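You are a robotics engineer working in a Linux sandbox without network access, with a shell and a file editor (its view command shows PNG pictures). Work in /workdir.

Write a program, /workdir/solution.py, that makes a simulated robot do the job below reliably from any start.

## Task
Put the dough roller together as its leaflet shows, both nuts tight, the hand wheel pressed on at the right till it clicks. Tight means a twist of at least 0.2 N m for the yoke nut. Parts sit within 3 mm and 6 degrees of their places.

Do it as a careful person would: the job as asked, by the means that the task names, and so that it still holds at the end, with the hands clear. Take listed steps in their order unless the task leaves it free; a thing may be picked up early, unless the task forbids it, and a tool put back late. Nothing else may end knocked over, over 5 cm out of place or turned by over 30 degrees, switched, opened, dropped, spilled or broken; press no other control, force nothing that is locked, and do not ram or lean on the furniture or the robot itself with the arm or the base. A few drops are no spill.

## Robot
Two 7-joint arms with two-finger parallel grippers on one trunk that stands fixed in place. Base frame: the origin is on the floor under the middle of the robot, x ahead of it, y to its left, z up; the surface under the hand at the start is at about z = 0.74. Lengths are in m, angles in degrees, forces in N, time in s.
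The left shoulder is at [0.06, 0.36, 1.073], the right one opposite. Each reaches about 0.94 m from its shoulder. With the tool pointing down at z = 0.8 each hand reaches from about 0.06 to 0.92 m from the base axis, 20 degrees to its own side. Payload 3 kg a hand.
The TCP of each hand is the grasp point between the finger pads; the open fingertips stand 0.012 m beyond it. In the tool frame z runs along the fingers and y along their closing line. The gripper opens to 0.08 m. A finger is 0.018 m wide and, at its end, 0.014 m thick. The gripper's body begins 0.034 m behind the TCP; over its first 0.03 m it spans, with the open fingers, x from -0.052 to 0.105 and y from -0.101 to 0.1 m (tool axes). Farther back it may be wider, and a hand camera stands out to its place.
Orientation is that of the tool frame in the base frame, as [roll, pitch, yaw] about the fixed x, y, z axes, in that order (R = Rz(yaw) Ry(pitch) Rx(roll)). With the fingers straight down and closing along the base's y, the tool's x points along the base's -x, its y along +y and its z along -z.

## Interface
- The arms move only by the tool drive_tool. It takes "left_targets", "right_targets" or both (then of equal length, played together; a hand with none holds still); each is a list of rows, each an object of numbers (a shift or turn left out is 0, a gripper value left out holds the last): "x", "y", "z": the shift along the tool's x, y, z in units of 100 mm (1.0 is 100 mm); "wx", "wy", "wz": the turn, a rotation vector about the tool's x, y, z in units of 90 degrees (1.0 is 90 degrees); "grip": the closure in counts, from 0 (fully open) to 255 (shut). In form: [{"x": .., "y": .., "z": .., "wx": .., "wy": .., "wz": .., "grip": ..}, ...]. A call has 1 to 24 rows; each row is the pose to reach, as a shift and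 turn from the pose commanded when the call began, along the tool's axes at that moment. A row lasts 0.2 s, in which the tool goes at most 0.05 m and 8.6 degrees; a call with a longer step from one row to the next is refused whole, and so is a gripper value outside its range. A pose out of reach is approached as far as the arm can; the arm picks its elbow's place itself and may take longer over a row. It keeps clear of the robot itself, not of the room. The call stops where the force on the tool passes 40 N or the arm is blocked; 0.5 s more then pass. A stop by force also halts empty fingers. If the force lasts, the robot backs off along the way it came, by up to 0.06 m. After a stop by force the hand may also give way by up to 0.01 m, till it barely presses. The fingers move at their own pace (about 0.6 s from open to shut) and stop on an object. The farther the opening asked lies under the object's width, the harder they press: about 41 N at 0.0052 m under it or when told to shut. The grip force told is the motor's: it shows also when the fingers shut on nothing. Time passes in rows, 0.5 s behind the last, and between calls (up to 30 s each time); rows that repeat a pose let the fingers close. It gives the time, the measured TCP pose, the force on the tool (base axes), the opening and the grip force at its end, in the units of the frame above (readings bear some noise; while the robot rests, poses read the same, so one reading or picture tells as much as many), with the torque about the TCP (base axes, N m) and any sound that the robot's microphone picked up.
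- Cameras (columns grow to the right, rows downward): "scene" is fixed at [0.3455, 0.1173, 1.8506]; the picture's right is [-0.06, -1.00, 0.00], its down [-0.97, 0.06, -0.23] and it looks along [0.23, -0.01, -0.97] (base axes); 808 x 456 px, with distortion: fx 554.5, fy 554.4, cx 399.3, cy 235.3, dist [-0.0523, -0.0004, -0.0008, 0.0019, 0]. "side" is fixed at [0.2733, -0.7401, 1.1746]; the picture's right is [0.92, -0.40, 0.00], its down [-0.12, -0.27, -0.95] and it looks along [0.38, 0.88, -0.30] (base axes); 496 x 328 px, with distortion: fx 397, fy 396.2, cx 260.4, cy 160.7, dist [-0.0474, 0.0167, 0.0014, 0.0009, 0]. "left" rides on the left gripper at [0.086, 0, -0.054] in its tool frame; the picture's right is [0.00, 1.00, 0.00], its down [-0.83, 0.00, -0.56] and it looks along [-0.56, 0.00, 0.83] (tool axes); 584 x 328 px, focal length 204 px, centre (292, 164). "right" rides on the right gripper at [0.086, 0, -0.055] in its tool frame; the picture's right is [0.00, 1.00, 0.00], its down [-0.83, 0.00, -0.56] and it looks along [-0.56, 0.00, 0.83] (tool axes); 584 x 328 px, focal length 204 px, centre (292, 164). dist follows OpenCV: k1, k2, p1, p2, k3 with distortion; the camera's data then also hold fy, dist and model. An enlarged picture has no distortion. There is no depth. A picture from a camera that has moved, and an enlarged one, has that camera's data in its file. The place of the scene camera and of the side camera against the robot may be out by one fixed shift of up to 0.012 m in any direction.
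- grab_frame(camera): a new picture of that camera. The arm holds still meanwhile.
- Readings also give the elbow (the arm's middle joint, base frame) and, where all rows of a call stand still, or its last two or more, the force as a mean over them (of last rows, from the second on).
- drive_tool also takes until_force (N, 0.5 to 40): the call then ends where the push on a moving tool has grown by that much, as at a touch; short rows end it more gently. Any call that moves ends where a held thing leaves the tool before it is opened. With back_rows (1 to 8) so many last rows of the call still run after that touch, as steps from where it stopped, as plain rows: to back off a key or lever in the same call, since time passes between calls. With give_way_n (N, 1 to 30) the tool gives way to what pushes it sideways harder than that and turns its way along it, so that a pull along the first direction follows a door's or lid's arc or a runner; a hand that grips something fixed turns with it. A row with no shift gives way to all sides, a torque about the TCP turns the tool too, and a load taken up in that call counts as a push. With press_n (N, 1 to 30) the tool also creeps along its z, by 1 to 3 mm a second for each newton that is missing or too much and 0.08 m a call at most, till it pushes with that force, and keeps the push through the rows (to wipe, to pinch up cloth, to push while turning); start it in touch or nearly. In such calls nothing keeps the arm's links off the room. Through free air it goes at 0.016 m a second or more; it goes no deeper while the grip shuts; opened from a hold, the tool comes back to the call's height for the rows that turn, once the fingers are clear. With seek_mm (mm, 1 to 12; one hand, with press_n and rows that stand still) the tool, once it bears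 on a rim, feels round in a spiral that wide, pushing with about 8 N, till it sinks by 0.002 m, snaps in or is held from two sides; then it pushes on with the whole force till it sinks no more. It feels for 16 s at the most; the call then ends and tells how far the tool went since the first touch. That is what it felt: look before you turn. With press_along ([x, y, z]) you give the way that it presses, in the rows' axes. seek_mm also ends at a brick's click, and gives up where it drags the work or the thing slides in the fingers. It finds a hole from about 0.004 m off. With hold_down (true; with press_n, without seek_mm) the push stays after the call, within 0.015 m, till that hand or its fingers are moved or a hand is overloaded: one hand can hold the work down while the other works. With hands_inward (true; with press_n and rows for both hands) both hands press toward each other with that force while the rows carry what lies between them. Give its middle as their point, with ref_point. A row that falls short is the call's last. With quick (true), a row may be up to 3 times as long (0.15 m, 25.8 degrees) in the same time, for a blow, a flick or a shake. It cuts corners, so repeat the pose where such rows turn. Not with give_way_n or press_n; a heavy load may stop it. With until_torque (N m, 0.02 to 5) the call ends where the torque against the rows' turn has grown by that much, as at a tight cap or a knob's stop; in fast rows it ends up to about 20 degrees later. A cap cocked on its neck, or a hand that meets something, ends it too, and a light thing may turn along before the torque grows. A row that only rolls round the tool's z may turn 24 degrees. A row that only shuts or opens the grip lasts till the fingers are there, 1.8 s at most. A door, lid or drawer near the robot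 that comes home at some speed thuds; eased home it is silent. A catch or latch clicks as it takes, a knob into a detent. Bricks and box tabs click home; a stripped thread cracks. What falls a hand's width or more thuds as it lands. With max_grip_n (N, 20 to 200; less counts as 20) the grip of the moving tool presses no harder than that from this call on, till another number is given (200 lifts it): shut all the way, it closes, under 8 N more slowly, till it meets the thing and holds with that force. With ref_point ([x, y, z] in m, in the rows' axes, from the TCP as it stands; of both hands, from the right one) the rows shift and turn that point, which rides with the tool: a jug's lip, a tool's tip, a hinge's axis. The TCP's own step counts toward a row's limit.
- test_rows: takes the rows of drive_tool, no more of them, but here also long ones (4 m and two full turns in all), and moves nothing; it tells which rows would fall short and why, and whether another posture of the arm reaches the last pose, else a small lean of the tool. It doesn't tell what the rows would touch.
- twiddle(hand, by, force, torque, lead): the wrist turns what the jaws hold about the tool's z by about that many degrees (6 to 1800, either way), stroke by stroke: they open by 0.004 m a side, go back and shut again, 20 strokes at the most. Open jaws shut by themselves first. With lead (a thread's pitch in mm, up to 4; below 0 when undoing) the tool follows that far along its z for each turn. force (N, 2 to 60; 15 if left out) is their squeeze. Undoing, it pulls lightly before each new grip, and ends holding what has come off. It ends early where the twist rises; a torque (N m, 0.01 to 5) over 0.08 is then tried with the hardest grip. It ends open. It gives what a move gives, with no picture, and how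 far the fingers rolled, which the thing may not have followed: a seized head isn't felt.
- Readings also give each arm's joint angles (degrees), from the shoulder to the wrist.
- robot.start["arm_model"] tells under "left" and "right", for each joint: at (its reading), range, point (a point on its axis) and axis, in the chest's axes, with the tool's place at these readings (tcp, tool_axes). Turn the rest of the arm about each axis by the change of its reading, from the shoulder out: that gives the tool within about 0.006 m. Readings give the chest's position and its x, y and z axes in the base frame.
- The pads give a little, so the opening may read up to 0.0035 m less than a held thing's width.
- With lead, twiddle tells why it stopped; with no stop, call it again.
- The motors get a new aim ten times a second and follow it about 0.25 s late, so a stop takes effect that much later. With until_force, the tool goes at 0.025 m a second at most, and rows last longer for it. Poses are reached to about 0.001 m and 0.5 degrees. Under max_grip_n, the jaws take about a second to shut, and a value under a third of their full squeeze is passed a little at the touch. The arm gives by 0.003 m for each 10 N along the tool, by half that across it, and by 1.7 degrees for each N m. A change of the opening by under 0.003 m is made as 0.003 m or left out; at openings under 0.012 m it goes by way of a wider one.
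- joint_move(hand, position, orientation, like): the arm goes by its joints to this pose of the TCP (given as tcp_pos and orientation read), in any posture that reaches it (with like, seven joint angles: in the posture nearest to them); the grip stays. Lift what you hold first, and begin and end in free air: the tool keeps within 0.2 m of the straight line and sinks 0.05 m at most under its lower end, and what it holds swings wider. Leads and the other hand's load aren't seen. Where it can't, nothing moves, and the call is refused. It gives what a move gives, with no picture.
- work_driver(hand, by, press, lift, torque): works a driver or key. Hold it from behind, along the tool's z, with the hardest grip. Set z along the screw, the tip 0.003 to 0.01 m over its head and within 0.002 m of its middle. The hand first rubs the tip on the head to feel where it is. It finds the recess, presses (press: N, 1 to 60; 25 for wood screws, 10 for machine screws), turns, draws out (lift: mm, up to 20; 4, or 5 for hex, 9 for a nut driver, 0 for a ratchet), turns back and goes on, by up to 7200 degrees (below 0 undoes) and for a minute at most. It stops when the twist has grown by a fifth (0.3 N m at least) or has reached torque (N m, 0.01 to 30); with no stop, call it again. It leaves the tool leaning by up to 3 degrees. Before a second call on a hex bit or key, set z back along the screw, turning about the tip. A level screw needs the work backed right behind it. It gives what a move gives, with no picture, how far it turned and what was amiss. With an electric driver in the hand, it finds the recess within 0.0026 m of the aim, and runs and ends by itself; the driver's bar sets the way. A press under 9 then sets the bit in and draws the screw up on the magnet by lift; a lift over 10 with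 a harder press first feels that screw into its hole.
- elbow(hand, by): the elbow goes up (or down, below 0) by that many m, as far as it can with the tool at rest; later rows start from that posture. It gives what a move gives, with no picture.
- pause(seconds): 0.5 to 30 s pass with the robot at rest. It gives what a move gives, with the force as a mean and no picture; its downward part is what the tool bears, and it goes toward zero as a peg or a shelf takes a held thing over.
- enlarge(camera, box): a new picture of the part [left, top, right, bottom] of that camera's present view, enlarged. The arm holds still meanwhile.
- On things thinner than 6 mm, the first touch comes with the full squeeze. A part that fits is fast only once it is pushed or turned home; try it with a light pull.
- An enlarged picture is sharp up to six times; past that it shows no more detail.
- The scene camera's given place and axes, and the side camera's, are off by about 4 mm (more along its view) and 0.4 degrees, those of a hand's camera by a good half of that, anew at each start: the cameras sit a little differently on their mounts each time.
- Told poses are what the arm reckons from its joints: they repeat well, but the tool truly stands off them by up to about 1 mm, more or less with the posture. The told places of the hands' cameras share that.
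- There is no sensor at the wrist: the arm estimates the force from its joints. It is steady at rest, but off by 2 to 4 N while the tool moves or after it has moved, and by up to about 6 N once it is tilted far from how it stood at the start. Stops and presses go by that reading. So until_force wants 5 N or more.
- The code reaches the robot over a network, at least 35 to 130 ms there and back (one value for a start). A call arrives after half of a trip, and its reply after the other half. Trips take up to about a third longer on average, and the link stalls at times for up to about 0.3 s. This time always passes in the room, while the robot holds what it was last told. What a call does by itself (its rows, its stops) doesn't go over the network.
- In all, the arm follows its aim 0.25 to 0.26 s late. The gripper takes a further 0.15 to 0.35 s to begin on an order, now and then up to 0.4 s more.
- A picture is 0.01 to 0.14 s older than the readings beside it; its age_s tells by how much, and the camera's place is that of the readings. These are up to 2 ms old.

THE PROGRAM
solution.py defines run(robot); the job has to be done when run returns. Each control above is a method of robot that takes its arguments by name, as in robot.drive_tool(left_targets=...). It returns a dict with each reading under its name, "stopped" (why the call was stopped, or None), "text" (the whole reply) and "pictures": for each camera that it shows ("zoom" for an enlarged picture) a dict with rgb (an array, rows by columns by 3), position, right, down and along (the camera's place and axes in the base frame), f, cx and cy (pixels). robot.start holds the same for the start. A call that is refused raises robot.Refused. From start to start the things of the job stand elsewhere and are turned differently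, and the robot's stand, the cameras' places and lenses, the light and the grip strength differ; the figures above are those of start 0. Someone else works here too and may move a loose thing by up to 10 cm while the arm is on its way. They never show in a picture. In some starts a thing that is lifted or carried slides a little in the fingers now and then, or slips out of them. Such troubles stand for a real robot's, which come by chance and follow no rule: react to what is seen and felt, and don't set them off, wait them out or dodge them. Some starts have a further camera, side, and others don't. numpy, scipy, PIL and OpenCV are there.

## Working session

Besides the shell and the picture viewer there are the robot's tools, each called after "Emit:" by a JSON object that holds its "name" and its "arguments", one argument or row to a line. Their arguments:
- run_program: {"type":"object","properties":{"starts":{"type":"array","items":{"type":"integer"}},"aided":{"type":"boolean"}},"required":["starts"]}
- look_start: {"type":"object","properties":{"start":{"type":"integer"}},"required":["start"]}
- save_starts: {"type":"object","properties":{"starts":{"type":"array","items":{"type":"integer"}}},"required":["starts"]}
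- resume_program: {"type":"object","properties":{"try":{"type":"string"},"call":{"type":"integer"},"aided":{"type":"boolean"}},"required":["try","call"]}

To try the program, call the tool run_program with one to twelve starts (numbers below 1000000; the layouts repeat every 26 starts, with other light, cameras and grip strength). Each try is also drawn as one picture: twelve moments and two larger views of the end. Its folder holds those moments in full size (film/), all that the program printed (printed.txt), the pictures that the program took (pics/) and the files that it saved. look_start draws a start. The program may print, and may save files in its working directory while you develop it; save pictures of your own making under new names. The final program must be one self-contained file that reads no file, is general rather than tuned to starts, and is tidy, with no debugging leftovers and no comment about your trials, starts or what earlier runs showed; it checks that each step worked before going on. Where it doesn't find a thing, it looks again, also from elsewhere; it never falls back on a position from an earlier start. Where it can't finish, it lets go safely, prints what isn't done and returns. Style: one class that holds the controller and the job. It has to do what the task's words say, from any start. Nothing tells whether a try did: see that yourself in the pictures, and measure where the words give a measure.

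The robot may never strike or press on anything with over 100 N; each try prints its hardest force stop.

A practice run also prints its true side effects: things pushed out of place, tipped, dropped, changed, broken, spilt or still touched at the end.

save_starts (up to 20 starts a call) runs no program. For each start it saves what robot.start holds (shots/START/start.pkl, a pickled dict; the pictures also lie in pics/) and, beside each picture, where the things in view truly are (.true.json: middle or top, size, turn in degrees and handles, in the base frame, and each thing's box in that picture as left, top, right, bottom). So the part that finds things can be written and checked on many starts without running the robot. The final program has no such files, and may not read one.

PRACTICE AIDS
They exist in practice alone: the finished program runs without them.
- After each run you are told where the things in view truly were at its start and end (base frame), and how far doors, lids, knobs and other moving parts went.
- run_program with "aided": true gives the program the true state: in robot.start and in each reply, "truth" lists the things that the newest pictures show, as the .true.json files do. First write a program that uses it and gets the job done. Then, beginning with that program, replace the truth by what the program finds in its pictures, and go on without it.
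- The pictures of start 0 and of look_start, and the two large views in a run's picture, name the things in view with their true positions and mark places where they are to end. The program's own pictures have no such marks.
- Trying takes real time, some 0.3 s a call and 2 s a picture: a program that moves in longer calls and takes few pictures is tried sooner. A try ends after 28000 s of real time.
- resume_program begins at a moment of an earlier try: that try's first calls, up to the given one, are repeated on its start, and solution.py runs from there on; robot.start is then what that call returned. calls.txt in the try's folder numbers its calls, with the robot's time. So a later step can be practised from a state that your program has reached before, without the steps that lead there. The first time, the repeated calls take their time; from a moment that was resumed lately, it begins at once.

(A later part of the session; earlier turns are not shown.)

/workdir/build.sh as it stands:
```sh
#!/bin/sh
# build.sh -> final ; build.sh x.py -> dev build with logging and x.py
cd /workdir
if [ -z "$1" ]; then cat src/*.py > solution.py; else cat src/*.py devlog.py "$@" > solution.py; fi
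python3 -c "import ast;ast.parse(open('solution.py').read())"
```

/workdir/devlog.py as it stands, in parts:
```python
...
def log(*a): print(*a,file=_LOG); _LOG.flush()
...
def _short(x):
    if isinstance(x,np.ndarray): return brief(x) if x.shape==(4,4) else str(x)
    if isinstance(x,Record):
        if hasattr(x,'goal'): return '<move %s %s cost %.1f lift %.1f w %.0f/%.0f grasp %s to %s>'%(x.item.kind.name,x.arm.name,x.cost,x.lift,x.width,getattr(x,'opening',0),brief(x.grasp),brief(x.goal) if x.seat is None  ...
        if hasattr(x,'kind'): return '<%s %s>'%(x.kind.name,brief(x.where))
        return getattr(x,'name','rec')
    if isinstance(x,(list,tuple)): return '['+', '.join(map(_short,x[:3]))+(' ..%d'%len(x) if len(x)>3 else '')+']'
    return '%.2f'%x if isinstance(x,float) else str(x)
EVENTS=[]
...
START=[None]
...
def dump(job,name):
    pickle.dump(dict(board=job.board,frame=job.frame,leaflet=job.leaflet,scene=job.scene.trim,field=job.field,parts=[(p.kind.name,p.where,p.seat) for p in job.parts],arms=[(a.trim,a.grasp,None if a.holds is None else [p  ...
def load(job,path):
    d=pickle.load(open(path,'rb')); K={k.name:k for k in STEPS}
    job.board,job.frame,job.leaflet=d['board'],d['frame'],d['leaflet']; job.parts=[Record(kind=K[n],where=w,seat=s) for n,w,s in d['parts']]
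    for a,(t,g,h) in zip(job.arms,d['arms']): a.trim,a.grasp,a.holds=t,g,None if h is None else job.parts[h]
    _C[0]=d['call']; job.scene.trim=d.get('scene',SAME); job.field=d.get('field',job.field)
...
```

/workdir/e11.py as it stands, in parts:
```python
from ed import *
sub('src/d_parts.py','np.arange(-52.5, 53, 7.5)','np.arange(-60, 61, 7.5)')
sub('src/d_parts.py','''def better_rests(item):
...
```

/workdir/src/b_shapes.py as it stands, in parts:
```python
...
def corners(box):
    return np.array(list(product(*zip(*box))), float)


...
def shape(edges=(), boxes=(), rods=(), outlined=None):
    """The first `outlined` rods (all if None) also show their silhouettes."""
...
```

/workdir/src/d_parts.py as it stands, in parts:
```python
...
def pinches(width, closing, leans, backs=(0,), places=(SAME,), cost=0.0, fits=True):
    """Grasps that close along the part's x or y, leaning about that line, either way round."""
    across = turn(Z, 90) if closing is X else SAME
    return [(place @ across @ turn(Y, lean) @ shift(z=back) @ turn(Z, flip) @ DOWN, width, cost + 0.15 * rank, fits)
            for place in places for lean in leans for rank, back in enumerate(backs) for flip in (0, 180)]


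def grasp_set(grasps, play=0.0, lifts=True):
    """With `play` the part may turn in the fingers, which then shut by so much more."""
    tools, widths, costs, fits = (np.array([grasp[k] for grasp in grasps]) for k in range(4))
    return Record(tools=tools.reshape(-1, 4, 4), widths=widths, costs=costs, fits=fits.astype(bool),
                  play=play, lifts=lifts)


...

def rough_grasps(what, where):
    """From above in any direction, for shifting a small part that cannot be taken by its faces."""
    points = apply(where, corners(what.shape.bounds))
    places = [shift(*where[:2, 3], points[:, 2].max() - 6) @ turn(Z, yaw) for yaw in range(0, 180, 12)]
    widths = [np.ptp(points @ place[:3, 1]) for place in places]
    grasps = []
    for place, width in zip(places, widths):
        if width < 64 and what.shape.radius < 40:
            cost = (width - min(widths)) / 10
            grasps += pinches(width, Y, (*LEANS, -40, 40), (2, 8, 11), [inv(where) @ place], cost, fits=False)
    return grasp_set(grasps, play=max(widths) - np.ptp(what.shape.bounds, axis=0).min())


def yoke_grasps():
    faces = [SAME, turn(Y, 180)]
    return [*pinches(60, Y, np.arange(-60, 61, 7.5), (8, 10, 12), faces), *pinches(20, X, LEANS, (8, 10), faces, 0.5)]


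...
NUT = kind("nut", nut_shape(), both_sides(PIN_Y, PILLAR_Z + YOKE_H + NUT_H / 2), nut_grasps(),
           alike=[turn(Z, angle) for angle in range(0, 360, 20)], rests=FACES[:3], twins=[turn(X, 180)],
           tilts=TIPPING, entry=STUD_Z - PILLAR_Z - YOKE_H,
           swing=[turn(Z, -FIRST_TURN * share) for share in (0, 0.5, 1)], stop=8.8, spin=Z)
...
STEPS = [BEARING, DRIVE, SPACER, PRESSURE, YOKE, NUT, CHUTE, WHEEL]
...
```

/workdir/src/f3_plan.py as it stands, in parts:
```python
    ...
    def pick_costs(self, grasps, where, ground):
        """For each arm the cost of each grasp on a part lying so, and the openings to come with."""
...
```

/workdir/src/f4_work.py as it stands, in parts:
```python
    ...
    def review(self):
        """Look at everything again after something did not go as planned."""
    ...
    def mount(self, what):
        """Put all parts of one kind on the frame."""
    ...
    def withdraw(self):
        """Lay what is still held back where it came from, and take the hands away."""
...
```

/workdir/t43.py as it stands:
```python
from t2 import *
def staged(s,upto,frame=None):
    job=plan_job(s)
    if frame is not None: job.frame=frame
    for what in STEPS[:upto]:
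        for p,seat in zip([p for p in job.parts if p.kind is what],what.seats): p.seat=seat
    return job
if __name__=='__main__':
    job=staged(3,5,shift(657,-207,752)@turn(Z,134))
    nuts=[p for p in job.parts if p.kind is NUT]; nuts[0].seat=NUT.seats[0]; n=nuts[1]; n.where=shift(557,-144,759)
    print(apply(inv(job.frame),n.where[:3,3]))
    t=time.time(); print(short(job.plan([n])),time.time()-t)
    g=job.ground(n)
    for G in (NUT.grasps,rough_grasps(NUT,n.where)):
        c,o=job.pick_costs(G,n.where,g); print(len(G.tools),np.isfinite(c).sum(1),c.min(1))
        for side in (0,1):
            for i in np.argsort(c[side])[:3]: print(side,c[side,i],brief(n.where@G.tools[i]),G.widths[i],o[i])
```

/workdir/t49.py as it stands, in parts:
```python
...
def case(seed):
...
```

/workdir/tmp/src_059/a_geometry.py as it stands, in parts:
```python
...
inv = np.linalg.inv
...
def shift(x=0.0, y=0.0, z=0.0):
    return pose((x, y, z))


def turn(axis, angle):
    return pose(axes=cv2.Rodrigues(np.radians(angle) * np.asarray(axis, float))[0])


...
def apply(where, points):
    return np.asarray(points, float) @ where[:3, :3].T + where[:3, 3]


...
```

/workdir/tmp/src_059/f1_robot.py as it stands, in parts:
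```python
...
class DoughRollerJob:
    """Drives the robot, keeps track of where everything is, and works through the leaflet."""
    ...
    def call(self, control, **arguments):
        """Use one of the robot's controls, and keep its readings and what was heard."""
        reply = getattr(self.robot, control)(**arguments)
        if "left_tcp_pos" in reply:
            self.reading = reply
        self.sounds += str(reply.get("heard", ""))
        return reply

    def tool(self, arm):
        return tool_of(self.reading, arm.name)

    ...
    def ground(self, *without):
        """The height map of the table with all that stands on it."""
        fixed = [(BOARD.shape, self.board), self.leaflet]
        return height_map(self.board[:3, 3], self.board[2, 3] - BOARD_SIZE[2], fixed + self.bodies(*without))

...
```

```bash
cd /workdir && export OMP_NUM_THREADS=1 && ls tmp/*.txt | tail -30; cat > t57.py <<'EOF'
from t49 import *
def rough2(what, where, ds, ystep, wmax, leans):
    points = apply(where, corners(what.shape.bounds))
    places = [shift(*where[:2, 3], points[:, 2].max() - d) @ turn(Z, yaw) for yaw in range(0, 180, ystep) for d in ds]
    widths = [np.ptp(points @ place[:3, 1]) for place in places]
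    grasps = []
    for place, width in zip(places, widths):
        if width < wmax and what.shape.radius < 40:
            grasps += pinches(width, Y, leans, (2, 8, 11), [inv(where) @ place], 0, fits=False)
    return grasp_set(grasps)
L0=range(-40,41,8); L1=range(-64,65,8)
for seed in map(int,sys.argv[1:]):
    s,job,item=case(seed); g=job.ground(item); what=item.kind; r=[]
    for args in [((6,),12,64,L0),((6,1),12,64,L0),((6,),6,64,L0),((6,),12,70,L0),((6,),12,64,L1),((6,3),12,64,L1),((6,1),12,64,L1),((6,1),6,70,L1)]:
        G=rough2(what,item.where,*args); t=time.time(); c=job.pick_costs(G,item.where,g)[0] if len(G.tools) else np.array([np.inf]); r.append(int(np.isfinite(c).sum()))
    print(seed,what.name,apply(inv(job.frame),item.where[:3,3]).round(),item.where[2,:3].round(),r,'%.1fs'%(time.time()-t),flush=True)
EOF
grep -l "rough2" tmp/*.txt
```

```text
tmp/a.txt
tmp/b.txt
tmp/base_t2_a.txt
tmp/base_t2_b.txt
tmp/log.txt
tmp/mc1.txt
tmp/mc2.txt
tmp/mc_a.txt
tmp/mc_b.txt
tmp/n2_a.txt
tmp/n2_b.txt
tmp/new_t2_a.txt
tmp/new_t2_b.txt
tmp/o1.txt
tmp/o2.txt
tmp/r1.txt
tmp/r2.txt
tmp/s_a.txt
tmp/s_b.txt
tmp/r1.txt
tmp/r2.txt
```

```bash
cd /workdir && export OMP_NUM_THREADS=1 && cat tmp/r1.txt tmp/r2.txt | grep "own 0 rough2 1"; S=$(cat tmp/r1.txt tmp/r2.txt | grep "own 0 rough2 1" | cut -d' ' -f1); time python3 t57.py $S
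```

```text
12 FAIL L7 spacer [19. 64. 32.] up | own 0 rough2 1 touch 1
16 FAIL L7 yoke [-93. 23. 20.] up | own 0 rough2 1 touch 1
67 FAIL L10 yoke [ 91. -45. 20.] | own 0 rough2 1 touch 1
87 FAIL L8 yoke [122. 40. 6.] up | own 0 rough2 1 touch 1
96 FAIL L10 nut [ 84. -49. 21.] | own 0 rough2 1 touch 1
103 FAIL L7 spacer [-76. 48. 32.] up | own 0 rough2 1 touch 1
126 FAIL L3 bearing [36. 6. 31.] up | own 0 rough2 1 touch 1
132 FAIL L11 bearing [ 20. -20. 25.] | own 0 rough2 1 touch 1
138 FAIL L8 yoke [19. 64. 20.] up | own 0 rough2 1 touch 1
162 FAIL L6 bearing [-11. 4. 25.] up | own 0 rough2 1 touch 1
173 FAIL L10 bearing [ 24. -12. 25.] | own 0 rough2 1 touch 1
188 FAIL L5 bearing [-11. -18. 25.] up | own 0 rough2 1 touch 1
200 FAIL L0 nut [-23. 62. 21.] up | own 0 rough2 1 touch 1
241 FAIL L5 spacer [ -4. -59. 32.] | own 0 rough2 1 touch 1
12 spacer [19. 64. 32.] [0. 0. 1.] [0, 19, 4, 0, 1, 7, 24, 60] 3.2s
16 yoke [-93.  23.  20.] [0. 0. 1.] [0, 0, 0, 0, 0, 0, 4, 8] 3.2s
67 yoke [ 91. -45.  20.] [ 0.  0. -1.] [0, 4, 0, 0, 0, 7, 7, 17] 3.1s
87 yoke [122.  40.   6.] [0. 0. 1.] [0, 2, 0, 0, 0, 2, 4, 6] 2.7s
96 nut [ 84. -49.  21.] [0. 0. 1.] [0, 0, 0, 0, 0, 11, 13, 25] 3.1s
103 spacer [-76.  48.  32.] [0. 0. 1.] [0, 0, 0, 0, 0, 0, 0, 4] 3.2s
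126 bearing [36.  6. 31.] [0. 1. 0.] [0, 0, 1, 0, 0, 0, 0, 6] 3.2s
132 bearing [ 20. -20.  25.] [0. 0. 1.] [0, 4, 0, 0, 0, 3, 4, 5] 3.0s
138 yoke [19. 64. 20.] [0. 0. 1.] [0, 0, 0, 0, 0, 0, 4, 4] 2.9s
162 bearing [-11.   4.  25.] [0. 0. 1.] [0, 1, 0, 0, 0, 0, 1, 2] 2.5s
173 bearing [ 24. -12.  25.] [0. 0. 1.] [0, 0, 0, 0, 0, 0, 0, 6] 2.9s
188 bearing [-11. -18.  25.] [0. 0. 1.] [0, 2, 0, 0, 0, 0, 2, 4] 2.5s
200 nut [-23.  62.  21.] [0. 0. 1.] [0, 0, 0, 0, 0, 0, 0, 1] 2.8s
241 spacer [ -4. -59.  32.] [0. 0. 1.] [0, 5, 0, 0, 0, 0, 5, 11] 2.6s
real	2m23.493s
user	2m22.091s
sys	0m0.360s
```

```bash
cd /workdir && export OMP_NUM_THREADS=1 && python3 - <<'EOF'
p='src/d_parts.py'; s=open(p).read()
old=s[s.index('def rough_grasps'):s.index('def yoke_grasps')]
new='''def rough_grasps(what, where):
    """From above in any direction, for shifting a small part that cannot be taken by its faces."""
    points = apply(where, corners(what.shape.bounds))
    places = [shift(*where[:2, 3], points[:, 2].max() - 6) @ turn(Z, yaw) for yaw in range(0, 180, 6)]
    widths = [np.ptp(points @ place[:3, 1]) for place in places]
    grasps = []
    for (place, width), rise in product(zip(places, widths), (0, 5)):
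        if width < 66 and what.shape.radius < 40:
            cost = (width - min(widths)) / 10 + rise / 2
            grasps += pinches(width, Y, range(-64, 65, 8), (2, 8, 11), [inv(where) @ place @ shift(z=rise)], cost,
                              fits=False)
    return grasp_set(grasps, play=max(widths) - np.ptp(what.shape.bounds, axis=0).min())


'''
open(p,'w').write(s.replace(old,new))
EOF
cat off.py | head -30; ./build.sh; (python3 t49.py x 12 16 67 87 96 103 126 > tmp/a.txt &  python3 t49.py x 132 138 162 173 188 200 241 > tmp/b.txt; wait); cat tmp/a.txt tmp/b.txt
```

```text
import glob,pickle,time,json,sys,os
for _f in sorted(glob.glob('/workdir/src/[a-e]*_*.py')): exec(compile(open(_f).read(),_f,'exec'))
exec(compile(''.join(open(f).read() for f in sorted(glob.glob('/workdir/src/f*.py'))),'job','exec'))
os.makedirs('/workdir/tmp',exist_ok=True); _cwd=os.getcwd(); os.chdir('/workdir/tmp')
exec(open('/workdir/devlog.py').read()); os.chdir(_cwd); QUIET[0]=1
sys.path.insert(0,'/workdir')
from mont import mont
KN={'roller frame':FRAME,'bronze bearing':BEARING,'drive roller':DRIVE,'blue spacer':SPACER,'pressure roller':PRESSURE,'roller yoke':YOKE,'yoke nut':NUT,'dough chute':CHUTE,'hand wheel':WHEEL}
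K={k.name:k for k in [FRAME,*STEPS,LEAFLET]}
def job_for(s,state=None):
    job=DoughRollerJob(Record(start=pickle.load(open(f'/workdir/shots/{s}/start.pkl','rb'))))
    job.in_reach=lambda *a:True
    if state: load(job,state)
    return job
def folder(run): return glob.glob('/workdir/runs/%s'%run if 'start' in run else '/workdir/runs/%s_*'%run)[0]
def job_at(run,call):
    job=DoughRollerJob(Record(start=pickle.load(open(folder(run)+'/start.pkl','rb')))); job.in_reach=lambda *a:True; job.make_way=lambda a:None
    load(job,folder(run)+'/state%04d.pkl'%call); return job
def pic(run,n):
    p=pickle.load(open(folder(run)+'/p%04d.pkl'%n,'rb')); rgb=cv2.imdecode(p['png'],1); h=p['hand']
    return Record(rgb=rgb,view=p['view'],f=p['f'],centre=p['centre'],fingers=[] if h is None else [(finger_shape(h[0]),h[1]),(HOUSING,h[1])],slopes=slopes(rgb),n=n)
def fitrec(run,n):
    d=pickle.load(open(folder(run)+'/fit%03d.pkl'%n,'rb'))
    return Record(pics=[pic(run,k) for k in d['pics']],what=K[d['what']],guesses=d['guesses'],slack=d['slack'],others=[(CHOCKS if n=='chocks' else K[n].shape,T) for n,T in d['others'] if n],where=d['where'])
short=_short
12 OK L7 spacer [19. 64. 32.] up [0. 0. 1.] dist 620 ['rough:spa'] 5s
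16 OK L7 yoke [-93.  23.  20.] up [0. 0. 1.] dist 517 ['rough:yok'] 5s
67 OK L10 yoke [ 91. -45.  20.] up [ 0.  0. -1.] dist 605 ['rough:yok'] 6s
87 OK L8 yoke [122.  40.   6.] up [0. 0. 1.] dist 327 ['rough:yok'] 5s
96 OK L10 nut [ 84. -49.  21.] up [0. 0. 1.] dist 612 ['rough:nut'] 7s
103 OK L7 spacer [-76.  48.  32.] up [0. 0. 1.] dist 528 ['rough:spa'] 5s
126 OK L3 bearing [36.  6. 31.] up [0. 1. 0.] dist 594 ['rough:bea', 'relay:bea'] 7s
132 OK L11 bearing [ 20. -20.  25.] up [0. 0. 1.] dist 672 ['rough:bea'] 6s
138 OK L8 yoke [19. 64. 20.] up [0. 0. 1.] dist 431 ['rough:yok'] 5s
162 OK L6 bearing [-11.   4.  25.] up [0. 0. 1.] dist 342 ['rough:bea'] 5s
173 OK L10 bearing [ 24. -12.  25.] up [0. 0. 1.] dist 679 ['rough:bea'] 5s
188 OK L5 bearing [-11. -18.  25.] up [0. 0. 1.] dist 403 ['rough:bea'] 5s
200 OK L0 nut [-23.  62.  21.] up [0. 0. 1.] dist 704 ['rough:nut'] 7s
241 OK L5 spacer [ -4. -59.  32.] up [0. 0. 1.] dist 362 ['rough:spa'] 5s
```

```bash
cd /workdir && cat x33.py x34.py; ls runs | tail -30; ls runs/062_start83 | grep state; tail -30 runs/062_start83/printed.txt; cat src/f2_find.py
```

```text
def run(robot):
    job=resume(robot,'/workdir/runs/031_start28',603); w=[p for p in job.parts if p.kind is WHEEL][0]
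    g=job.ground(w)
    ts=[t for t in job.parking_targets(g) if norm(t.poses[0][:2,3]-apply(job.board,RACKS[WHEEL.name])[:2])>20]
    print(len(ts))
    try:
        m=next(filter(job.workable,job.moves(w,WHEEL.grasps,ts,g,8))); print(_short(m))
        print(job.carry_out(m), brief(w.where)); job.call('pause',seconds=5)
        job.review(); print([_short(p) for p in job.loose()])
        job.mount(WHEEL); print('ok')
    except Exception: log(traceback.format_exc()); print(traceback.format_exc()[-600:])
    job.withdraw(); print(' '.join(EVENTS))
def run(robot):
    START[0]=pickle.load(open('/workdir/shots/57/start.pkl','rb')); job=DoughRollerJob(Record(start=START[0])); job.robot=robot
    pickle.dump(START[0],open('start.pkl','wb')); _C[0]=430
    job.call('pause',seconds=0.5)
    for a in job.arms: a.aim=job.tool(a); job.grip(a,80)
    try:
        for a in job.arms: job.calibrate(a)
        job.find_board(); job.find_leaflet()
        job.frame=shift(467,415,752)@turn(Z,-96)
        for what in STEPS[:5]:
            for seat in what.seats: job.parts.append(Record(kind=what,where=job.frame@seat,seat=seat))
        job.find_frame(); job.align_scene()
        best=[]
        for arm in islice(job.viewpoints(apply(job.frame,(0,0,120)),250),1):
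            p=job.picture(arm)
            best=[refit([p],NUT,[job.frame@s],(1,1,1.5,1.5),job.bodies()) for s in NUT.seats]
        k=int(np.argmax([b.share for b in best])); print([b.share for b in best])
        job.parts.append(Record(kind=NUT,where=job.frame@NUT.seats[k],seat=NUT.seats[k]))
        job.find_parts(); print([_short(p) for p in job.loose()])
        for what in STEPS[5:]: job.mount(what)
        print('ok')
    except Exception: log(traceback.format_exc()); print(traceback.format_exc()[-600:])
    job.withdraw(); print(' '.join(EVENTS))
054_start57
055_start41
057_start57
058_start64
058_start65
058_start66
058_start67
058_start77
058_start78
058_start79
058_start82
058_start83
058_start84
058_start87
058_start88
059_start68
059_start69
059_start70
059_start71
059_start72
059_start73
059_start74
059_start80
059_start81
059_start85
059_start86
059_start89
060_start71
061_start83
062_start83
state0089.pkl
state0128.pkl
state0163.pkl
state0207.pkl
state0232.pkl
<move nut left cost 48.3 lift 0.0 w 28/44 grasp (0.6 -1.0 9.5 | 180.0 -22.5 120.0) to (399.1 158.3 758.9 | -0.0 0.0 120.0)> True
after 120 True (399.2 156.0 759.3 | 0.1 -0.1 119.9) [0. 0. 1.]
after 128 True (398.4 156.9 759.5 | 0.0 -0.0 119.9) [0. 0. 1.]
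<move nut right cost 38.0 lift 0.0 w 28/44 grasp (-1.5 0.0 9.5 | -180.0 30.0 -180.0) to (399.1 158.3 766.9 | -0.0 75.0 180.0)> True
after 156 True (395.7 156.0 765.6 | -3.8 90.0 176.2) [-1. -0.  0.]
after 163 True (395.8 156.5 766.0 | -178.9 89.9 0.4) [-1. -0. -0.]
<move nut left cost 4.9 lift 0.0 w 28/44 grasp (-3.0 -0.0 -9.5 | -0.0 60.0 0.0) to (429.5 758.2 759.9 | 180.0 7.5 -90.0)> True
after 201 True (431.0 758.9 759.9 | 180.0 0.1 -90.0) [-0.  0. -1.]
after 207 True (430.7 758.1 759.9 | 179.9 -0.0 -90.0) [ 0.  0. -1.]
<move nut left cost 36.0 lift 0.0 w 28/44 grasp (-1.9 -0.0 -9.5 | 0.0 -37.5 180.0) to (309.2 278.3 765.9 | -60.0 90.0 0.0)> True (311.3 277.3 766.0 | -179.5 90.0 -119.6)
Traceback (most recent call last):
  File "solution.py", line 2248, in run
    m=job.plan([item]); print(_short(m),job.carry_out(m),brief(item.where))
                                        ~~~~~~~~~~~~~^^^
  File "solution.py", line 2060, in carry_out
    arm, item = move.arm, move.item
                ^^^^^^^^
AttributeError: 'NoneType' object has no attribute 'arm'

plan#280
    # -- finding things

    def calibrate(self, arm):
        """Find how a hand's camera sits on its mount, from the finger pads in its picture."""
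        for backdrop in (None, *arm.perches[::3]):
            if backdrop is not None:
                self.travel(arm, backdrop)
            tool, pads = self.tool(arm), kind("pads", pad_shape(self.width(arm)))
            picture = self.picture(arm, tool[:3, 3], 60)
            told, picture.fingers, sightings = picture.view, (), []
            for offset in product((-4, 0, 4), (-4, 0, 4), (-8, -4, 0, 4, 8)):
                picture.view = told @ shift(*offset)
                fit([picture], pads.shape, tool, np.zeros((6, 6)), (), (4, 2, 1, 0.5), (4, 4, 6, 0, 0, 0.3))
                sightings.append(Record(**vars(sighting([picture], pads, tool)), view=picture.view))
            best = max(sightings, key=lambda seen: seen.evidence)
            if best.share > (0.5 if backdrop is None else 0.35):
                arm.trim = inv(tool @ arm.mount) @ best.view
                return
        raise RuntimeError(f"the {arm.name} hand's camera does not show the fingers")

    def find_board(self):
        """The board's known size also tells how far off the scene camera is."""
        middle = self.board[:3, 3]
        for camera in self.outlooks(middle, 460):
            picture = self.picture(camera)
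            told = picture.view
            guess = scan(picture, BOARD.shape, [self.board @ turn(Z, yaw) for yaw in range(-200, 20, 2)], 300, 6)[0][1]
            where = fit([picture], BOARD.shape, guess, np.diag((20, 20, 0, 0, 0, 3)), (), (20, 10, 5, 3),
                        np.multiply((0, 0, 12, 0.4, 0.4, 0), camera is self.scene))
            if sighting([picture], BOARD, where).share > 0.35:
                camera.trim = camera.trim @ inv(told) @ picture.view
                self.board = self.frame = where @ turn(Z, 0 if where[:2, 1] @ where[:2, 3] > 0 else 180)
                self.field = list(product(range(-420, 421, 60), range(-180, 221, 50), [0]))
                self.leaflet = LEAFLET_ZONE, self.board @ shift(0, BOARD_SIZE[1] / 2 + 5, -BOARD_SIZE[2])
                return
        raise RuntimeError("the board with the parts was not found")

    def find_leaflet(self):
        """The leaflet is only in the way; while it is not found, the hands keep off all its ground."""
        guesses = [self.leaflet[1] @ shift(y=30) @ turn(Z, yaw) for yaw in range(-12, 13)]
        board = [(BOARD.shape, self.board)]
        for camera in self.outlooks(apply(self.board, (0, 130, 50))):
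            picture = self.picture(camera, apply(self.board, (0, 260, 100)), 320)
            matches = scan(picture, LEAFLET.shape, guesses, 110, 3, board)
            seen = refit([picture], LEAFLET, distinct(matches, 3, 15, 4), (10, 0, 0, 2), board, (8, 4, 3))
            if seen.share > 0.2 and (inv(self.leaflet[1]) @ seen.where)[1, 3] > -5:
                self.leaflet = leaflet_shape(8), seen.where
                return

    def find_frame(self):
        """Find the frame where it was, or else anywhere on the board."""
        for camera in self.outlooks(self.frame[:3, 3]):
            picture = self.picture(camera, self.frame[:3, 3], 260)
            guesses = [self.frame @ turn(Z, yaw) for yaw in range(0, 180, 4)]
            match = scan(picture, FRAME.shape, guesses, 220, 3, [self.leaflet])[0]
            guesses = distinct([match, (0, self.frame)], 2, 15, 4)
            seen = likeliest([self.measure_frame(camera, guess) for guess in guesses])
            if seen.share > 0.3:
                self.frame = seen.where
                return
        raise RuntimeError("the frame was not found")

    def measure_frame(self, camera, guess):
        """Fit the frame, with what is already on it, near a guessed pose."""
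        picture = self.picture(camera, apply(guess, (0, 0, 60)), 150)
        slack = (4, 0 if camera is self.scene else 2, 0, 3)
        sightings = []
        for flip in HALF_TURN:
            guesses = [guess @ flip @ turn(Z, yaw) for yaw in range(-4, 5, 2)]
            rough = scan(picture, FRAME.shape, guesses, 25, 1.5)[0][1]
            seated = [(body, rough @ seat) for body, seat in self.fitted()]
            sightings.append(refit([picture], FRAME, [rough], slack, seated, (4, 2, 1, 0.8)))
        return min(sightings, key=lambda seen: gap(seen.where, self.frame)[1]) if seated else likeliest(sightings)

    def align_scene(self):
        """Correct the scene camera by where a hand's camera sees the frame."""
        for arm in islice(self.viewpoints(apply(self.frame, (0, 0, 65)), 270), 4):
            before, close = self.frame, self.measure_frame(arm, self.frame)
            self.find_frame()
            if close.share > 0.4 and np.less(gap(before, self.frame), (2, 1)).all() and gap(before, close.where)[1] < 3:
                change = close.where @ inv(self.frame)
                self.scene.trim = inv(self.scene.mount) @ change @ self.scene.mount @ self.scene.trim
                self.frame, self.board = close.where, change @ self.board
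                self.leaflet = self.leaflet[0], change @ self.leaflet[1]
                return
        raise RuntimeError("no hand's camera could see the frame")

    def level_at(self, place):
        """The height of what a part lying there rests on."""
        local = apply(inv(self.frame), place)
        if (abs(local[:2]) < BASE_CORNER[:2]).all():
            boxes = np.vstack([solids(*body) for body in [(FRAME.shape, SAME), *self.fitted()]]) - local
            low, high = boxes.min(1), boxes.max(1)
            under = (low[:, :2] < 8).all(1) & (high[:, :2] > -8).all(1) & (high[:, 2] < 0)
            return self.frame[2, 3] + (high[under, 2] + local[2]).max(initial=BASE_CORNER[2])
        local = apply(inv(self.board), place)
        if any((abs(local - RACKS[roller.name]) < (20, 8, 8)).all() for roller in (DRIVE, PRESSURE)):
            return self.board[2, 3] + 2
        return self.board[2, 3] - (0 if (abs(local[:2]) < BOARD_SIZE[:2] / 2 + 2).all() else BOARD_SIZE[2])

    def missing(self, what):
        """How many parts of a kind have still to be found."""
        return len(what.seats) - sum(item.kind is what for item in self.parts)

    def leads(self, what, pictures, places, reach):
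        """Yield rough poses in which a part of this kind may be, the likeliest first."""
        if what.name in RACKS:
            yield self.board @ pose(RACKS[what.name])
        known = [(TOWERS, self.frame), (CHOCKS, self.board), self.leaflet, *self.bodies()[1:]]
        grain, matches = max(1.5, what.shape.radius / 30), []
        for picture, place in zip(pictures, places):
            others = known if place[2] < self.frame[2, 3] + SLOT_Z else ()
            if others and what.shape.radius < 30:
                matches += busy_spots(picture, place + Z * 15, reach, others)
            else:
                matches += scan(picture, what.shape, lyings(what, place, place[2], grain), reach, grain, others)
        yield from distinct(sorted(matches, key=lambda match: -match[0]), 10, 20, 360)

    def search(self, camera, places, reach):
        """Look round these places for the parts that are missing, the large ones first."""
        pictures = [self.picture(camera, place, reach + 60) for place in places]
        for what in filter(self.missing, BY_SIZE):
            sightings = []
            for rough in self.leads(what, pictures, places, reach):
                picture = self.picture(camera, rough[:3, 3], what.shape.radius + 30)
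                seen = recognise(picture, what, rough, self.level_at, self.sight_blocks())
                if convincing(picture, seen) and not self.spoken_for(seen, sightings):
                    sightings.append(seen)
                if sum(seen.share > 0.45 or seen.evidence > 60 for seen in sightings) == self.missing(what):
                    break
            sightings.sort(key=lambda seen: -seen.share)
            self.parts += [part(what, seen.where) for seen in sightings[:self.missing(what)]]

    def spoken_for(self, seen, sightings):
        """Whether a place is taken by another part, or was found empty from close by."""
        place = seen.where[:3, 3]
        bodies = [*self.bodies()[1:], *((other.kind.shape, other.where) for other in sightings)]
        taken = any(norm(place - where[:3, 3]) < 15 or touches(body, apply(inv(where), [place]), 3)
                    for body, where in bodies)
        return taken or any(what is seen.kind and norm(place - spot) < 5 for what, spot in self.mirages)

    def find_parts(self):
        """Search the board and the table round it; if need be from close by, and at last on top of the frame."""
        places = apply(self.board, list(product(range(-375, 376, 250), (-95, 140), [0])))
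        self.clear_view()
        self.search(self.scene, places, 175)
        tops = [apply(self.frame, (x, 0, z)) for z in (PIN_Z, POST_Z) for x in (-SLOT_X, SLOT_X)]
        for place, reach in [*((place, 160) for place in places), *((place, 80) for place in tops)]:
            if not any(map(self.missing, STEPS)):
                return
            for arm in islice(self.viewpoints(place, 170 + reach), 1):
                self.search(arm, [place], reach)
```

```bash
cd /workdir && export OMP_NUM_THREADS=1 && cat > x36.py <<'EOF'
def run(robot):
    START[0]=pickle.load(open('/workdir/runs/058_start83/start.pkl','rb')); job=DoughRollerJob(Record(start=START[0])); job.robot=robot
    load(job,'/workdir/runs/062_start83/state0232.pkl'); pickle.dump(START[0],open('start.pkl','wb'))
    job.call('pause',seconds=0.5)
    for a in job.arms: a.aim=job.tool(a)
    try:
        job.review(); print([(_short(p),p.where[2,:3].round()) for p in job.parts if p.kind is NUT])
        for what in STEPS: job.mount(what)
        print('ok')
    except Exception: log(traceback.format_exc()); print(traceback.format_exc()[-600:])
    job.withdraw(); print(' '.join(EVENTS))
EOF
./build.sh x36.py; grep -n "" runs/062_start83/calls.txt | sed -n '228,236p' | cut -c1-150; grep -n "> plan" runs/062_start83/log.txt
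```

```text
228:228 329.4 s enlarge
229:229 334.0 s drive_tool
230:230 336.5 s drive_tool
231:231 337.9 s drive_tool
232:232 338.1 s enlarge
233:233 341.7 s test_rows
234:234 341.9 s test_rows
235:235 342.1 s test_rows
236:236 342.3 s test_rows
2:> plan #89 t98 [<nut (439.6 280.7 758.9 | 180.0 0.0 0.0)>]
34:> plan #128 t163 [<nut (398.4 156.9 759.5 | -180.0 -0.0 119.9)>]
65:> plan #163 t219 [<nut (395.8 156.5 766.0 | 1.1 89.9 0.4)>]
96:> plan #207 t292 [<nut (430.7 758.1 759.9 | 179.9 -0.0 -90.0)>]
119:> plan #232 t338 [<nut (311.3 277.3 766.0 | -179.5 90.0 -119.6)>]
```

Emit:
{"name": "resume_program", "arguments": {
  "try": "062_start83",
  "call": 232
}}

```text
start 83: the program ran to its end; ended at 1488 s after 732 calls; force stops 0; side effects: none; picture: runs/063_start83/film.png
truly, at the start (base frame, m): roller frame middle [0.475, 0.42, 0.818], turned -90.0 degrees; drive roller middle [0.565, 0.686, 0.772], turned 0.0 degrees; pressure roller middle [0.495, 0.695, 0.772], turned 0.0 degrees; bronze bearing middle [0.587, 0.535, 0.763], turned 109.0 degrees; blue spacer middle [0.282, 0.516, 0.77], turned -55.0 degrees; roller yoke middle [0.336, 0.452, 0.758], turned 164.0 degrees; dough chute middle [0.343, 0.661, 0.759], turned 99.0 degrees; bronze bearing middle [0.439, 0.69, 0.763], turned -88.0 degrees; blue spacer middle [0.351, 0.333, 0.77], turned 152.0 degrees; roller yoke middle [0.378, 0.05, 0.758], turned -142.0 degrees; dough chute middle [0.327, 0.171, 0.759], turned -102.0 degrees; yoke nut middle [0.44, 0.281, 0.759], turned -11.0 degrees; yoke nut middle [0.458, 0.188, 0.759], turned 59.0 degrees; hand wheel middle [0.546, 0.074, 0.792], turned 180.0 degrees; roast peanut dish middle [0.752, 0.241, 1.389], turned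 -90.0 degrees; dough roller board middle [0.445, 0.42, 0.755], turned -90.0 degrees
truly, at the end (base frame, m): roller frame middle [0.474, 0.421, 0.818], turned -89.0 degrees; drive roller middle [0.474, 0.414, 0.818], turned 1.0 degrees; pressure roller middle [0.474, 0.421, 0.855], turned -179.0 degrees; bronze bearing middle [0.475, 0.346, 0.808], turned 91.0 degrees; blue spacer middle [0.475, 0.346, 0.837], turned -89.0 degrees; roller yoke middle [0.474, 0.346, 0.869], turned 91.0 degrees; dough chute middle [0.426, 0.42, 0.837], turned 91.0 degrees; bronze bearing middle [0.473, 0.497, 0.808], turned -89.0 degrees; blue spacer middle [0.473, 0.497, 0.837], turned -89.0 degrees; roller yoke middle [0.473, 0.496, 0.869], turned -89.0 degrees; dough chute middle [0.521, 0.422, 0.837], turned -89.0 degrees; yoke nut middle [0.492, 0.496, 0.882], turned -119.0 degrees; yoke nut middle [0.494, 0.346, 0.882], turned -96.0 degrees; hand wheel middle [0.476, 0.312, 0.818], turned 1.0 degrees; dough roller board middle [0.445, 0.42, 0.755], turned -90.0 degrees
[('<nut (311.3 277.3 766.0 | -179.5 90.0 -119.6)>', array([-1., -0., -0.])), ('<nut (457.9 187.4 758.9 | 0.0 0.0 0.0)>', array([0., 0., 1.]))]
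ok
locate#241 review#261 travel#513 insert#513 fell_in#513 review#530 travel#690 set_down#690 fell_in#690 review#709
```

```bash
cd /workdir && grep -n "< plan\|FAILED\|  !" runs/063_start83/log.txt | cut -c1-230
```

```text
12: < locate FAILED cpu 1.2
39:< plan <move bearing left cost 4.6 lift 33.8 w 24/40 grasp (-0.0 -1.2 10.9 | 180.0 -7.5 90.0) to S(-75.0 0.0 55.7 | 0.0 0.0 180.0)> cpu 0.4
78:< plan <move bearing left cost 5.4 lift 0.0 w 31/47 grasp (-0.1 -0.3 7.0 | 180.0 -8.0 77.3) to (399.5 758.3 762.9 | 0.0 0.0 90.0)> cpu 4.2
101:< plan <move bearing left cost 4.6 lift 33.8 w 24/40 grasp (-0.0 -1.2 10.9 | 180.0 -7.5 90.0) to S(75.0 0.0 55.7 | 0.0 0.0 180.0)> cpu 0.2
140:< plan <move drive roller left cost 0.5 lift 0.5 w 36/52 grasp (-1.0 0.0 6.9 | 180.0 -8.0 -0.0) to S(0.0 0.0 66.7 | 0.0 0.0 0.0)> cpu 3.2
179:< plan <move spacer left cost 1.1 lift 1.7 w 24/40 grasp (-0.0 -3.4 17.6 | 180.0 -22.5 90.0) to S(75.0 0.0 85.0 | 0.0 0.0 180.0)> cpu 0.4
218:< plan <move spacer left cost 2.7 lift 1.7 w 24/40 grasp (0.0 3.4 17.6 | -180.0 -22.5 -90.0) to S(-75.0 0.0 85.0 | 0.0 0.0 0.0)> cpu 0.2
257:< plan <move pressure roller left cost 0.0 lift 0.0 w 36/52 grasp (0.0 0.0 2.0 | 180.0 0.0 180.0) to S(0.0 0.0 103.3 | 0.0 0.0 0.0)> cpu 2.4
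296:< plan <move yoke left cost 0.7 lift 0.0 w 60/76 grasp (2.6 0.0 9.7 | 180.0 -15.0 180.0) to S(-75.0 0.0 116.6 | 0.0 0.0 180.0)> cpu 0.4
335:< plan <move yoke left cost 1.3 lift 0.0 w 60/76 grasp (-2.6 0.0 9.7 | 180.0 -15.0 -0.0) to S(75.0 0.0 116.6 | 0.0 0.0 180.0)> cpu 0.2
374:< plan <move nut left cost 1.7 lift 0.0 w 28/44 grasp (1.7 0.0 7.8 | 180.0 -12.0 180.0) to S(-75.0 19.2 129.6 | 0.0 0.0 120.0)> cpu 0.6
387:    ! 513 drive_tool left stopped in row 5 (left hand): the held thing left the tool; the commanded pose is now the measured one 
388: < travel FAILED cpu 0.1 left (495.7 496.5 907.7 | -179.9 -11.8 -150.0)
389:< insert FAILED cpu 0.1
391:< fell_in FAILED cpu 0.0
408:   ! 531 test_rows left  left hand would fall short: row 22, 23, 24 (row 22: joint 1, 2 at its end (1 is at the shoulder); short by 0.009 m and 3.0 degrees; another posture of the arm reaches the last pose)
409:   ! 532 test_rows left  left hand would fall short: row 21, 22, 23, 24 (row 21: joint 1, 2 at its end (1 is at the shoulder); short by 0.007 m and 3.0 degrees; another posture of the arm reaches the last pose)
410:   ! 533 test_rows left  left hand would fall short: row 21, 22, 23, 24 (row 21: joint 1 at its end (1 is at the shoulder); short by 0.008 m and 4.0 degrees; another posture of the arm reaches the last pose)
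411:   ! 534 test_rows left  left hand would fall short: row 22, 23, 24 (row 22: joint 1, 2 at its end (1 is at the shoulder); short by 0.039 m and 16.0 degrees; another posture of the arm reaches the last pose)
412:< plan <move nut left cost 5.2 lift 0.0 w 28/44 grasp (-3.0 0.0 9.5 | 180.0 -60.0 -0.0) to (429.5 758.2 759.9 | 0.0 7.5 120.0)> cpu 3.2
427:   ! 553 drive_tool left stopped in row 16 (left hand): the force on the tool changed by as much as was asked; the commanded pose now l 
436:< plan <move nut left cost 0.2 lift 0.0 w 28/44 grasp (0.0 0.0 8.0 | 180.0 0.0 180.0) to S(-75.0 19.2 129.6 | 0.0 0.0 0.0)> cpu 0.4
463:   ! 582 drive_tool left stopped in row 4 (left hand): the force on the tool changed by as much as was asked; the commanded pose now li 
532:   ! 646 drive_tool left stopped in row 4 (left hand): the torque grew by the amount asked; the commanded pose is now the measured one 
538:   ! 651 drive_tool left stopped in row 3 (left hand): the torque grew by the amount asked; the commanded pose is now the measured one 
544:   ! 656 drive_tool left stopped in row 4 (left hand): the torque grew by the amount asked; the commanded pose is now the measured one 
550:   ! 661 drive_tool left stopped in row 3 (left hand): the torque grew by the amount asked; the commanded pose is now the measured one 
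556:   ! 666 drive_tool left stopped in row 4 (left hand): the torque grew by the amount asked; the commanded pose is now the measured one 
567:< plan <move nut right cost 39.8 lift 0.0 w 28/44 grasp (-1.1 -0.0 -9.5 | 0.0 -22.5 180.0) to (429.1 158.2 766.9 | 180.0 75.0 180.0)> cpu 3.3
580:    ! 690 drive_tool right stopped in row 7 (right hand): the held thing left the tool; the commanded pose is now the measured one 
581: < travel FAILED cpu 0.1 right (420.6 158.2 814.7 | 180.0 -52.5 0.0)
582:< set_down FAILED cpu 0.1
584:< fell_in FAILED cpu 0.0
599:< plan <move nut right cost 38.9 lift 0.0 w 28/44 grasp (-2.6 -0.0 -9.5 | -0.0 52.5 0.0) to (369.0 78.3 766.5 | 180.0 82.5 30.0)> cpu 3.2
622:< plan <move nut left cost 6.5 lift 0.0 w 28/38 grasp (-1.9 0.0 9.5 | 180.0 37.5 180.0) to (429.5 758.2 759.9 | 0.0 7.5 -30.0)> cpu 2.3
637:   ! 760 drive_tool left stopped in row 16 (left hand): the force on the tool changed by as much as was asked; the commanded pose now l 
646:< plan <move nut left cost 0.1 lift 0.0 w 28/44 grasp (0.0 0.0 8.0 | 180.0 0.0 140.0) to S(75.0 19.2 129.6 | 0.0 0.0 20.0)> cpu 0.3
673:   ! 787 drive_tool left stopped in row 5 (left hand): the force on the tool changed by as much as was asked; the commanded pose now li 
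742:   ! 851 drive_tool left stopped in row 5 (left hand): the torque grew by the amount asked; the commanded pose is now the measured one 
748:   ! 856 drive_tool left stopped in row 2 (left hand): the torque grew by the amount asked; the commanded pose is now the measured one 
754:   ! 861 drive_tool left stopped in row 3 (left hand): the torque grew by the amount asked; the commanded pose is now the measured one 
760:   ! 866 drive_tool left stopped in row 3 (left hand): the torque grew by the amount asked; the commanded pose is now the measured one 
766:   ! 871 drive_tool left stopped in row 3 (left hand): the torque grew by the amount asked; the commanded pose is now the measured one 
777:< plan <move chute left cost 0.5 lift 0.0 w 14/30 grasp (52.0 14.5 10.9 | 180.0 -8.0 90.0) to S(0.0 -48.0 84.7 | 0.0 0.0 180.0)> cpu 0.8
816:< plan <move chute left cost 0.8 lift 1.4 w 14/30 grasp (52.0 -19.4 12.0 | -180.0 -16.0 90.0) to S(0.0 48.0 84.7 | 0.0 0.0 180.0)> cpu 0.4
855:< plan <move hand wheel left cost 0.2 lift 0.0 w 11/27 grasp (22.7 36.3 4.8 | -164.9 -7.7 177.9) to S(101.8 0.0 66.7 | 15.0 0.0 0.0)> cpu 0.9
892:   ! 959 drive_tool left  heard: snap
```

```bash
cd /workdir && ./build.sh empty.py && cat chk.py | head -40
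```

```text
import numpy as np
# frame x y yaw ; then (kind x y z yaw) at the end, copied from the run's report (mm)
D={
13:"458 398 -57|D 462 392 818 33|P 458 399 855 33|B 417 462 808 123|S 417 462 837 -57|Y 418 461 869 -57|C 418 372 837 -58|B 499 335 808 123|S 499 335 837 123|Y 499 336 869 -57|C 498 424 837 -57|N 515 345 882 0|N 434 471 882 0|W 518 306 818 33",
14:"389 381 154|D 382 384 818 -115|P 389 381 855 -116|B 321 413 808 -25|S 321 413 837 -25|Y 321 413 869 -26|C 368 338 837 154|B 457 348 808 -26|S 457 348 837 154|Y 457 348 869 154|C 410 424 837 154|N 313 396 882 0|N 448 331 882 0|W 290 428 818 -115",
15:"595 7 -37|D 601 2 819 54|P 594 7 855 53|B 534 51 808 143|S 534 51 837 143|Y 535 51 869 -37|C 566 -32 837 -37|B 655 -38 808 -36|S 655 -38 837 144|Y 655 -38 869 -37|C 623 45 837 143|N 547 67 882 0|N 667 -23 882 0|W 684 -58 819 54",
16:"575 70 -90|D 575 63 819 0|P 575 70 855 0|B 575 -5 808 -90|S 575 146 837 90|Y 575 145 869 90|C 623 70 837 -90|B 575 146 808 -90|S 575 -5 837 -90|Y 575 -5 869 90|C 527 70 837 90|N 594 145 882 0|N 594 -5 882 0|W 576 -40 819 0",
17:"473 373 -88|D 474 365 818 -178|P 473 373 855 -178|B 475 298 808 -88|S 470 448 837 92|Y 475 298 869 -88|C 425 371 837 -89|B 470 448 808 92|S 475 297 837 -88|Y 471 447 869 91|C 521 374 837 92|N 489 448 882 0|N 494 298 882 0|W 477 263 818 2",
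18:"361 314 105|D 359 322 819 -165|P 361 314 855 -166|B 380 241 808 105|S 341 387 837 104|Y 380 241 869 105|C 314 303 837 104|B 342 387 808 105|S 379 241 837 105|Y 341 387 869 104|C 407 326 837 104|N 323 382 882 0|N 361 237 882 0|W 334 421 819 -165",
19:"473 376 159|D 466 378 819 -111|P 473 375 855 69|B 544 348 808 159|S 403 402 837 159|Y 403 402 869 -20|C 457 331 837 159|B 403 402 808 -21|S 544 349 837 159|Y 542 349 869 159|C 490 420 837 -21|N 396 384 882 0|N 536 331 882 0|W 371 415 819 -111",
20:"471 373 -88|D 471 365 819 -177|P 471 373 855 3|B 475 298 808 93|S 468 448 837 -88|Y 468 448 869 92|C 423 371 837 -88|B 468 448 808 93|S 475 298 837 -87|Y 474 298 869 92|C 519 375 837 93|N 487 449 882 0|N 493 299 882 0|W 477 263 819 3",
21:"499 387 91|D 498 395 818 1|P 498 387 855 1|B 499 312 808 -89|S 497 463 837 91|Y 500 313 869 91|C 547 387 837 90|B 497 462 808 91|S 499 312 837 -89|Y 498 462 869 91|C 451 386 837 91|N 478 462 882 0|N 480 312 882 0|W 496 497 818 -179",
22:"625 120 -90|D 625 113 819 0|P 625 120 855 0|B 625 196 808 90|S 625 196 837 -90|Y 625 45 869 -89|C 673 120 837 90|B 625 45 808 90|S 625 45 837 90|Y 625 195 869 -90|C 577 121 837 90|N 644 195 882 0|N 644 45 882 0|W 626 10 819 0",
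23:"658 8 -135|D 653 2 818 136|P 658 8 855 135|B 605 -46 808 -134|S 605 -45 837 46|Y 711 61 869 45|C 692 -26 837 45|B 711 61 808 45|S 712 61 837 -135|Y 605 -45 869 -135|C 625 42 837 45|N 725 47 882 0|N 619 -59 882 0|W 581 -71 818 136",
24:"629 -82 40|D 635 -77 818 -49|P 630 -82 855 -50|B 572 -131 808 40|S 571 -130 837 -140|Y 572 -130 869 40|C 598 -45 837 -140|B 686 -33 808 41|S 686 -34 837 -139|Y 686 -34 869 -140|C 661 -119 837 -140|N 559 -115 882 0|N 674 -19 882 0|W 713 -10 818 -49"}
S={'D':[(9,0,818.7)],'P':[(0,0,855.3)],'B':[(75,0,807.7),(-75,0,807.7)],'S':[(75,0,837),(-75,0,837)],'Y':[(75,0,868.6),(-75,0,868.6)],'C':[(0,48,836.7),(0,-48,836.7)],'N':[(75,19.2,881.6),(-75,19.2,881.6)],'W':[(111.4,0,818.7)]}
def check(s,t):
    f,*ps=t.split('|'); fx,fy,fa=map(float,f.split()); a=np.radians(fa); R=np.array([[np.cos(a),np.sin(a)],[-np.sin(a),np.cos(a)]]); w={}; ang=0
    for p in ps:
        k,*v=p.split(); x,y,z,t=map(float,v); q=np.r_[R@(x-fx,y-fy),z]; w[k]=max(w.get(k,0),min(np.linalg.norm(q-c) for c in S[k]))
        if k!='N': ang=max(ang,abs((t-fa+45)%90-45))
    print(s,len(ps),' '.join('%s%.1f'%kv for kv in w.items()),'worst %.1f mm %.0f deg'%(max(w.values()),ang))
if __name__=='__main__':
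    for s,t in D.items(): check(s,t)
```

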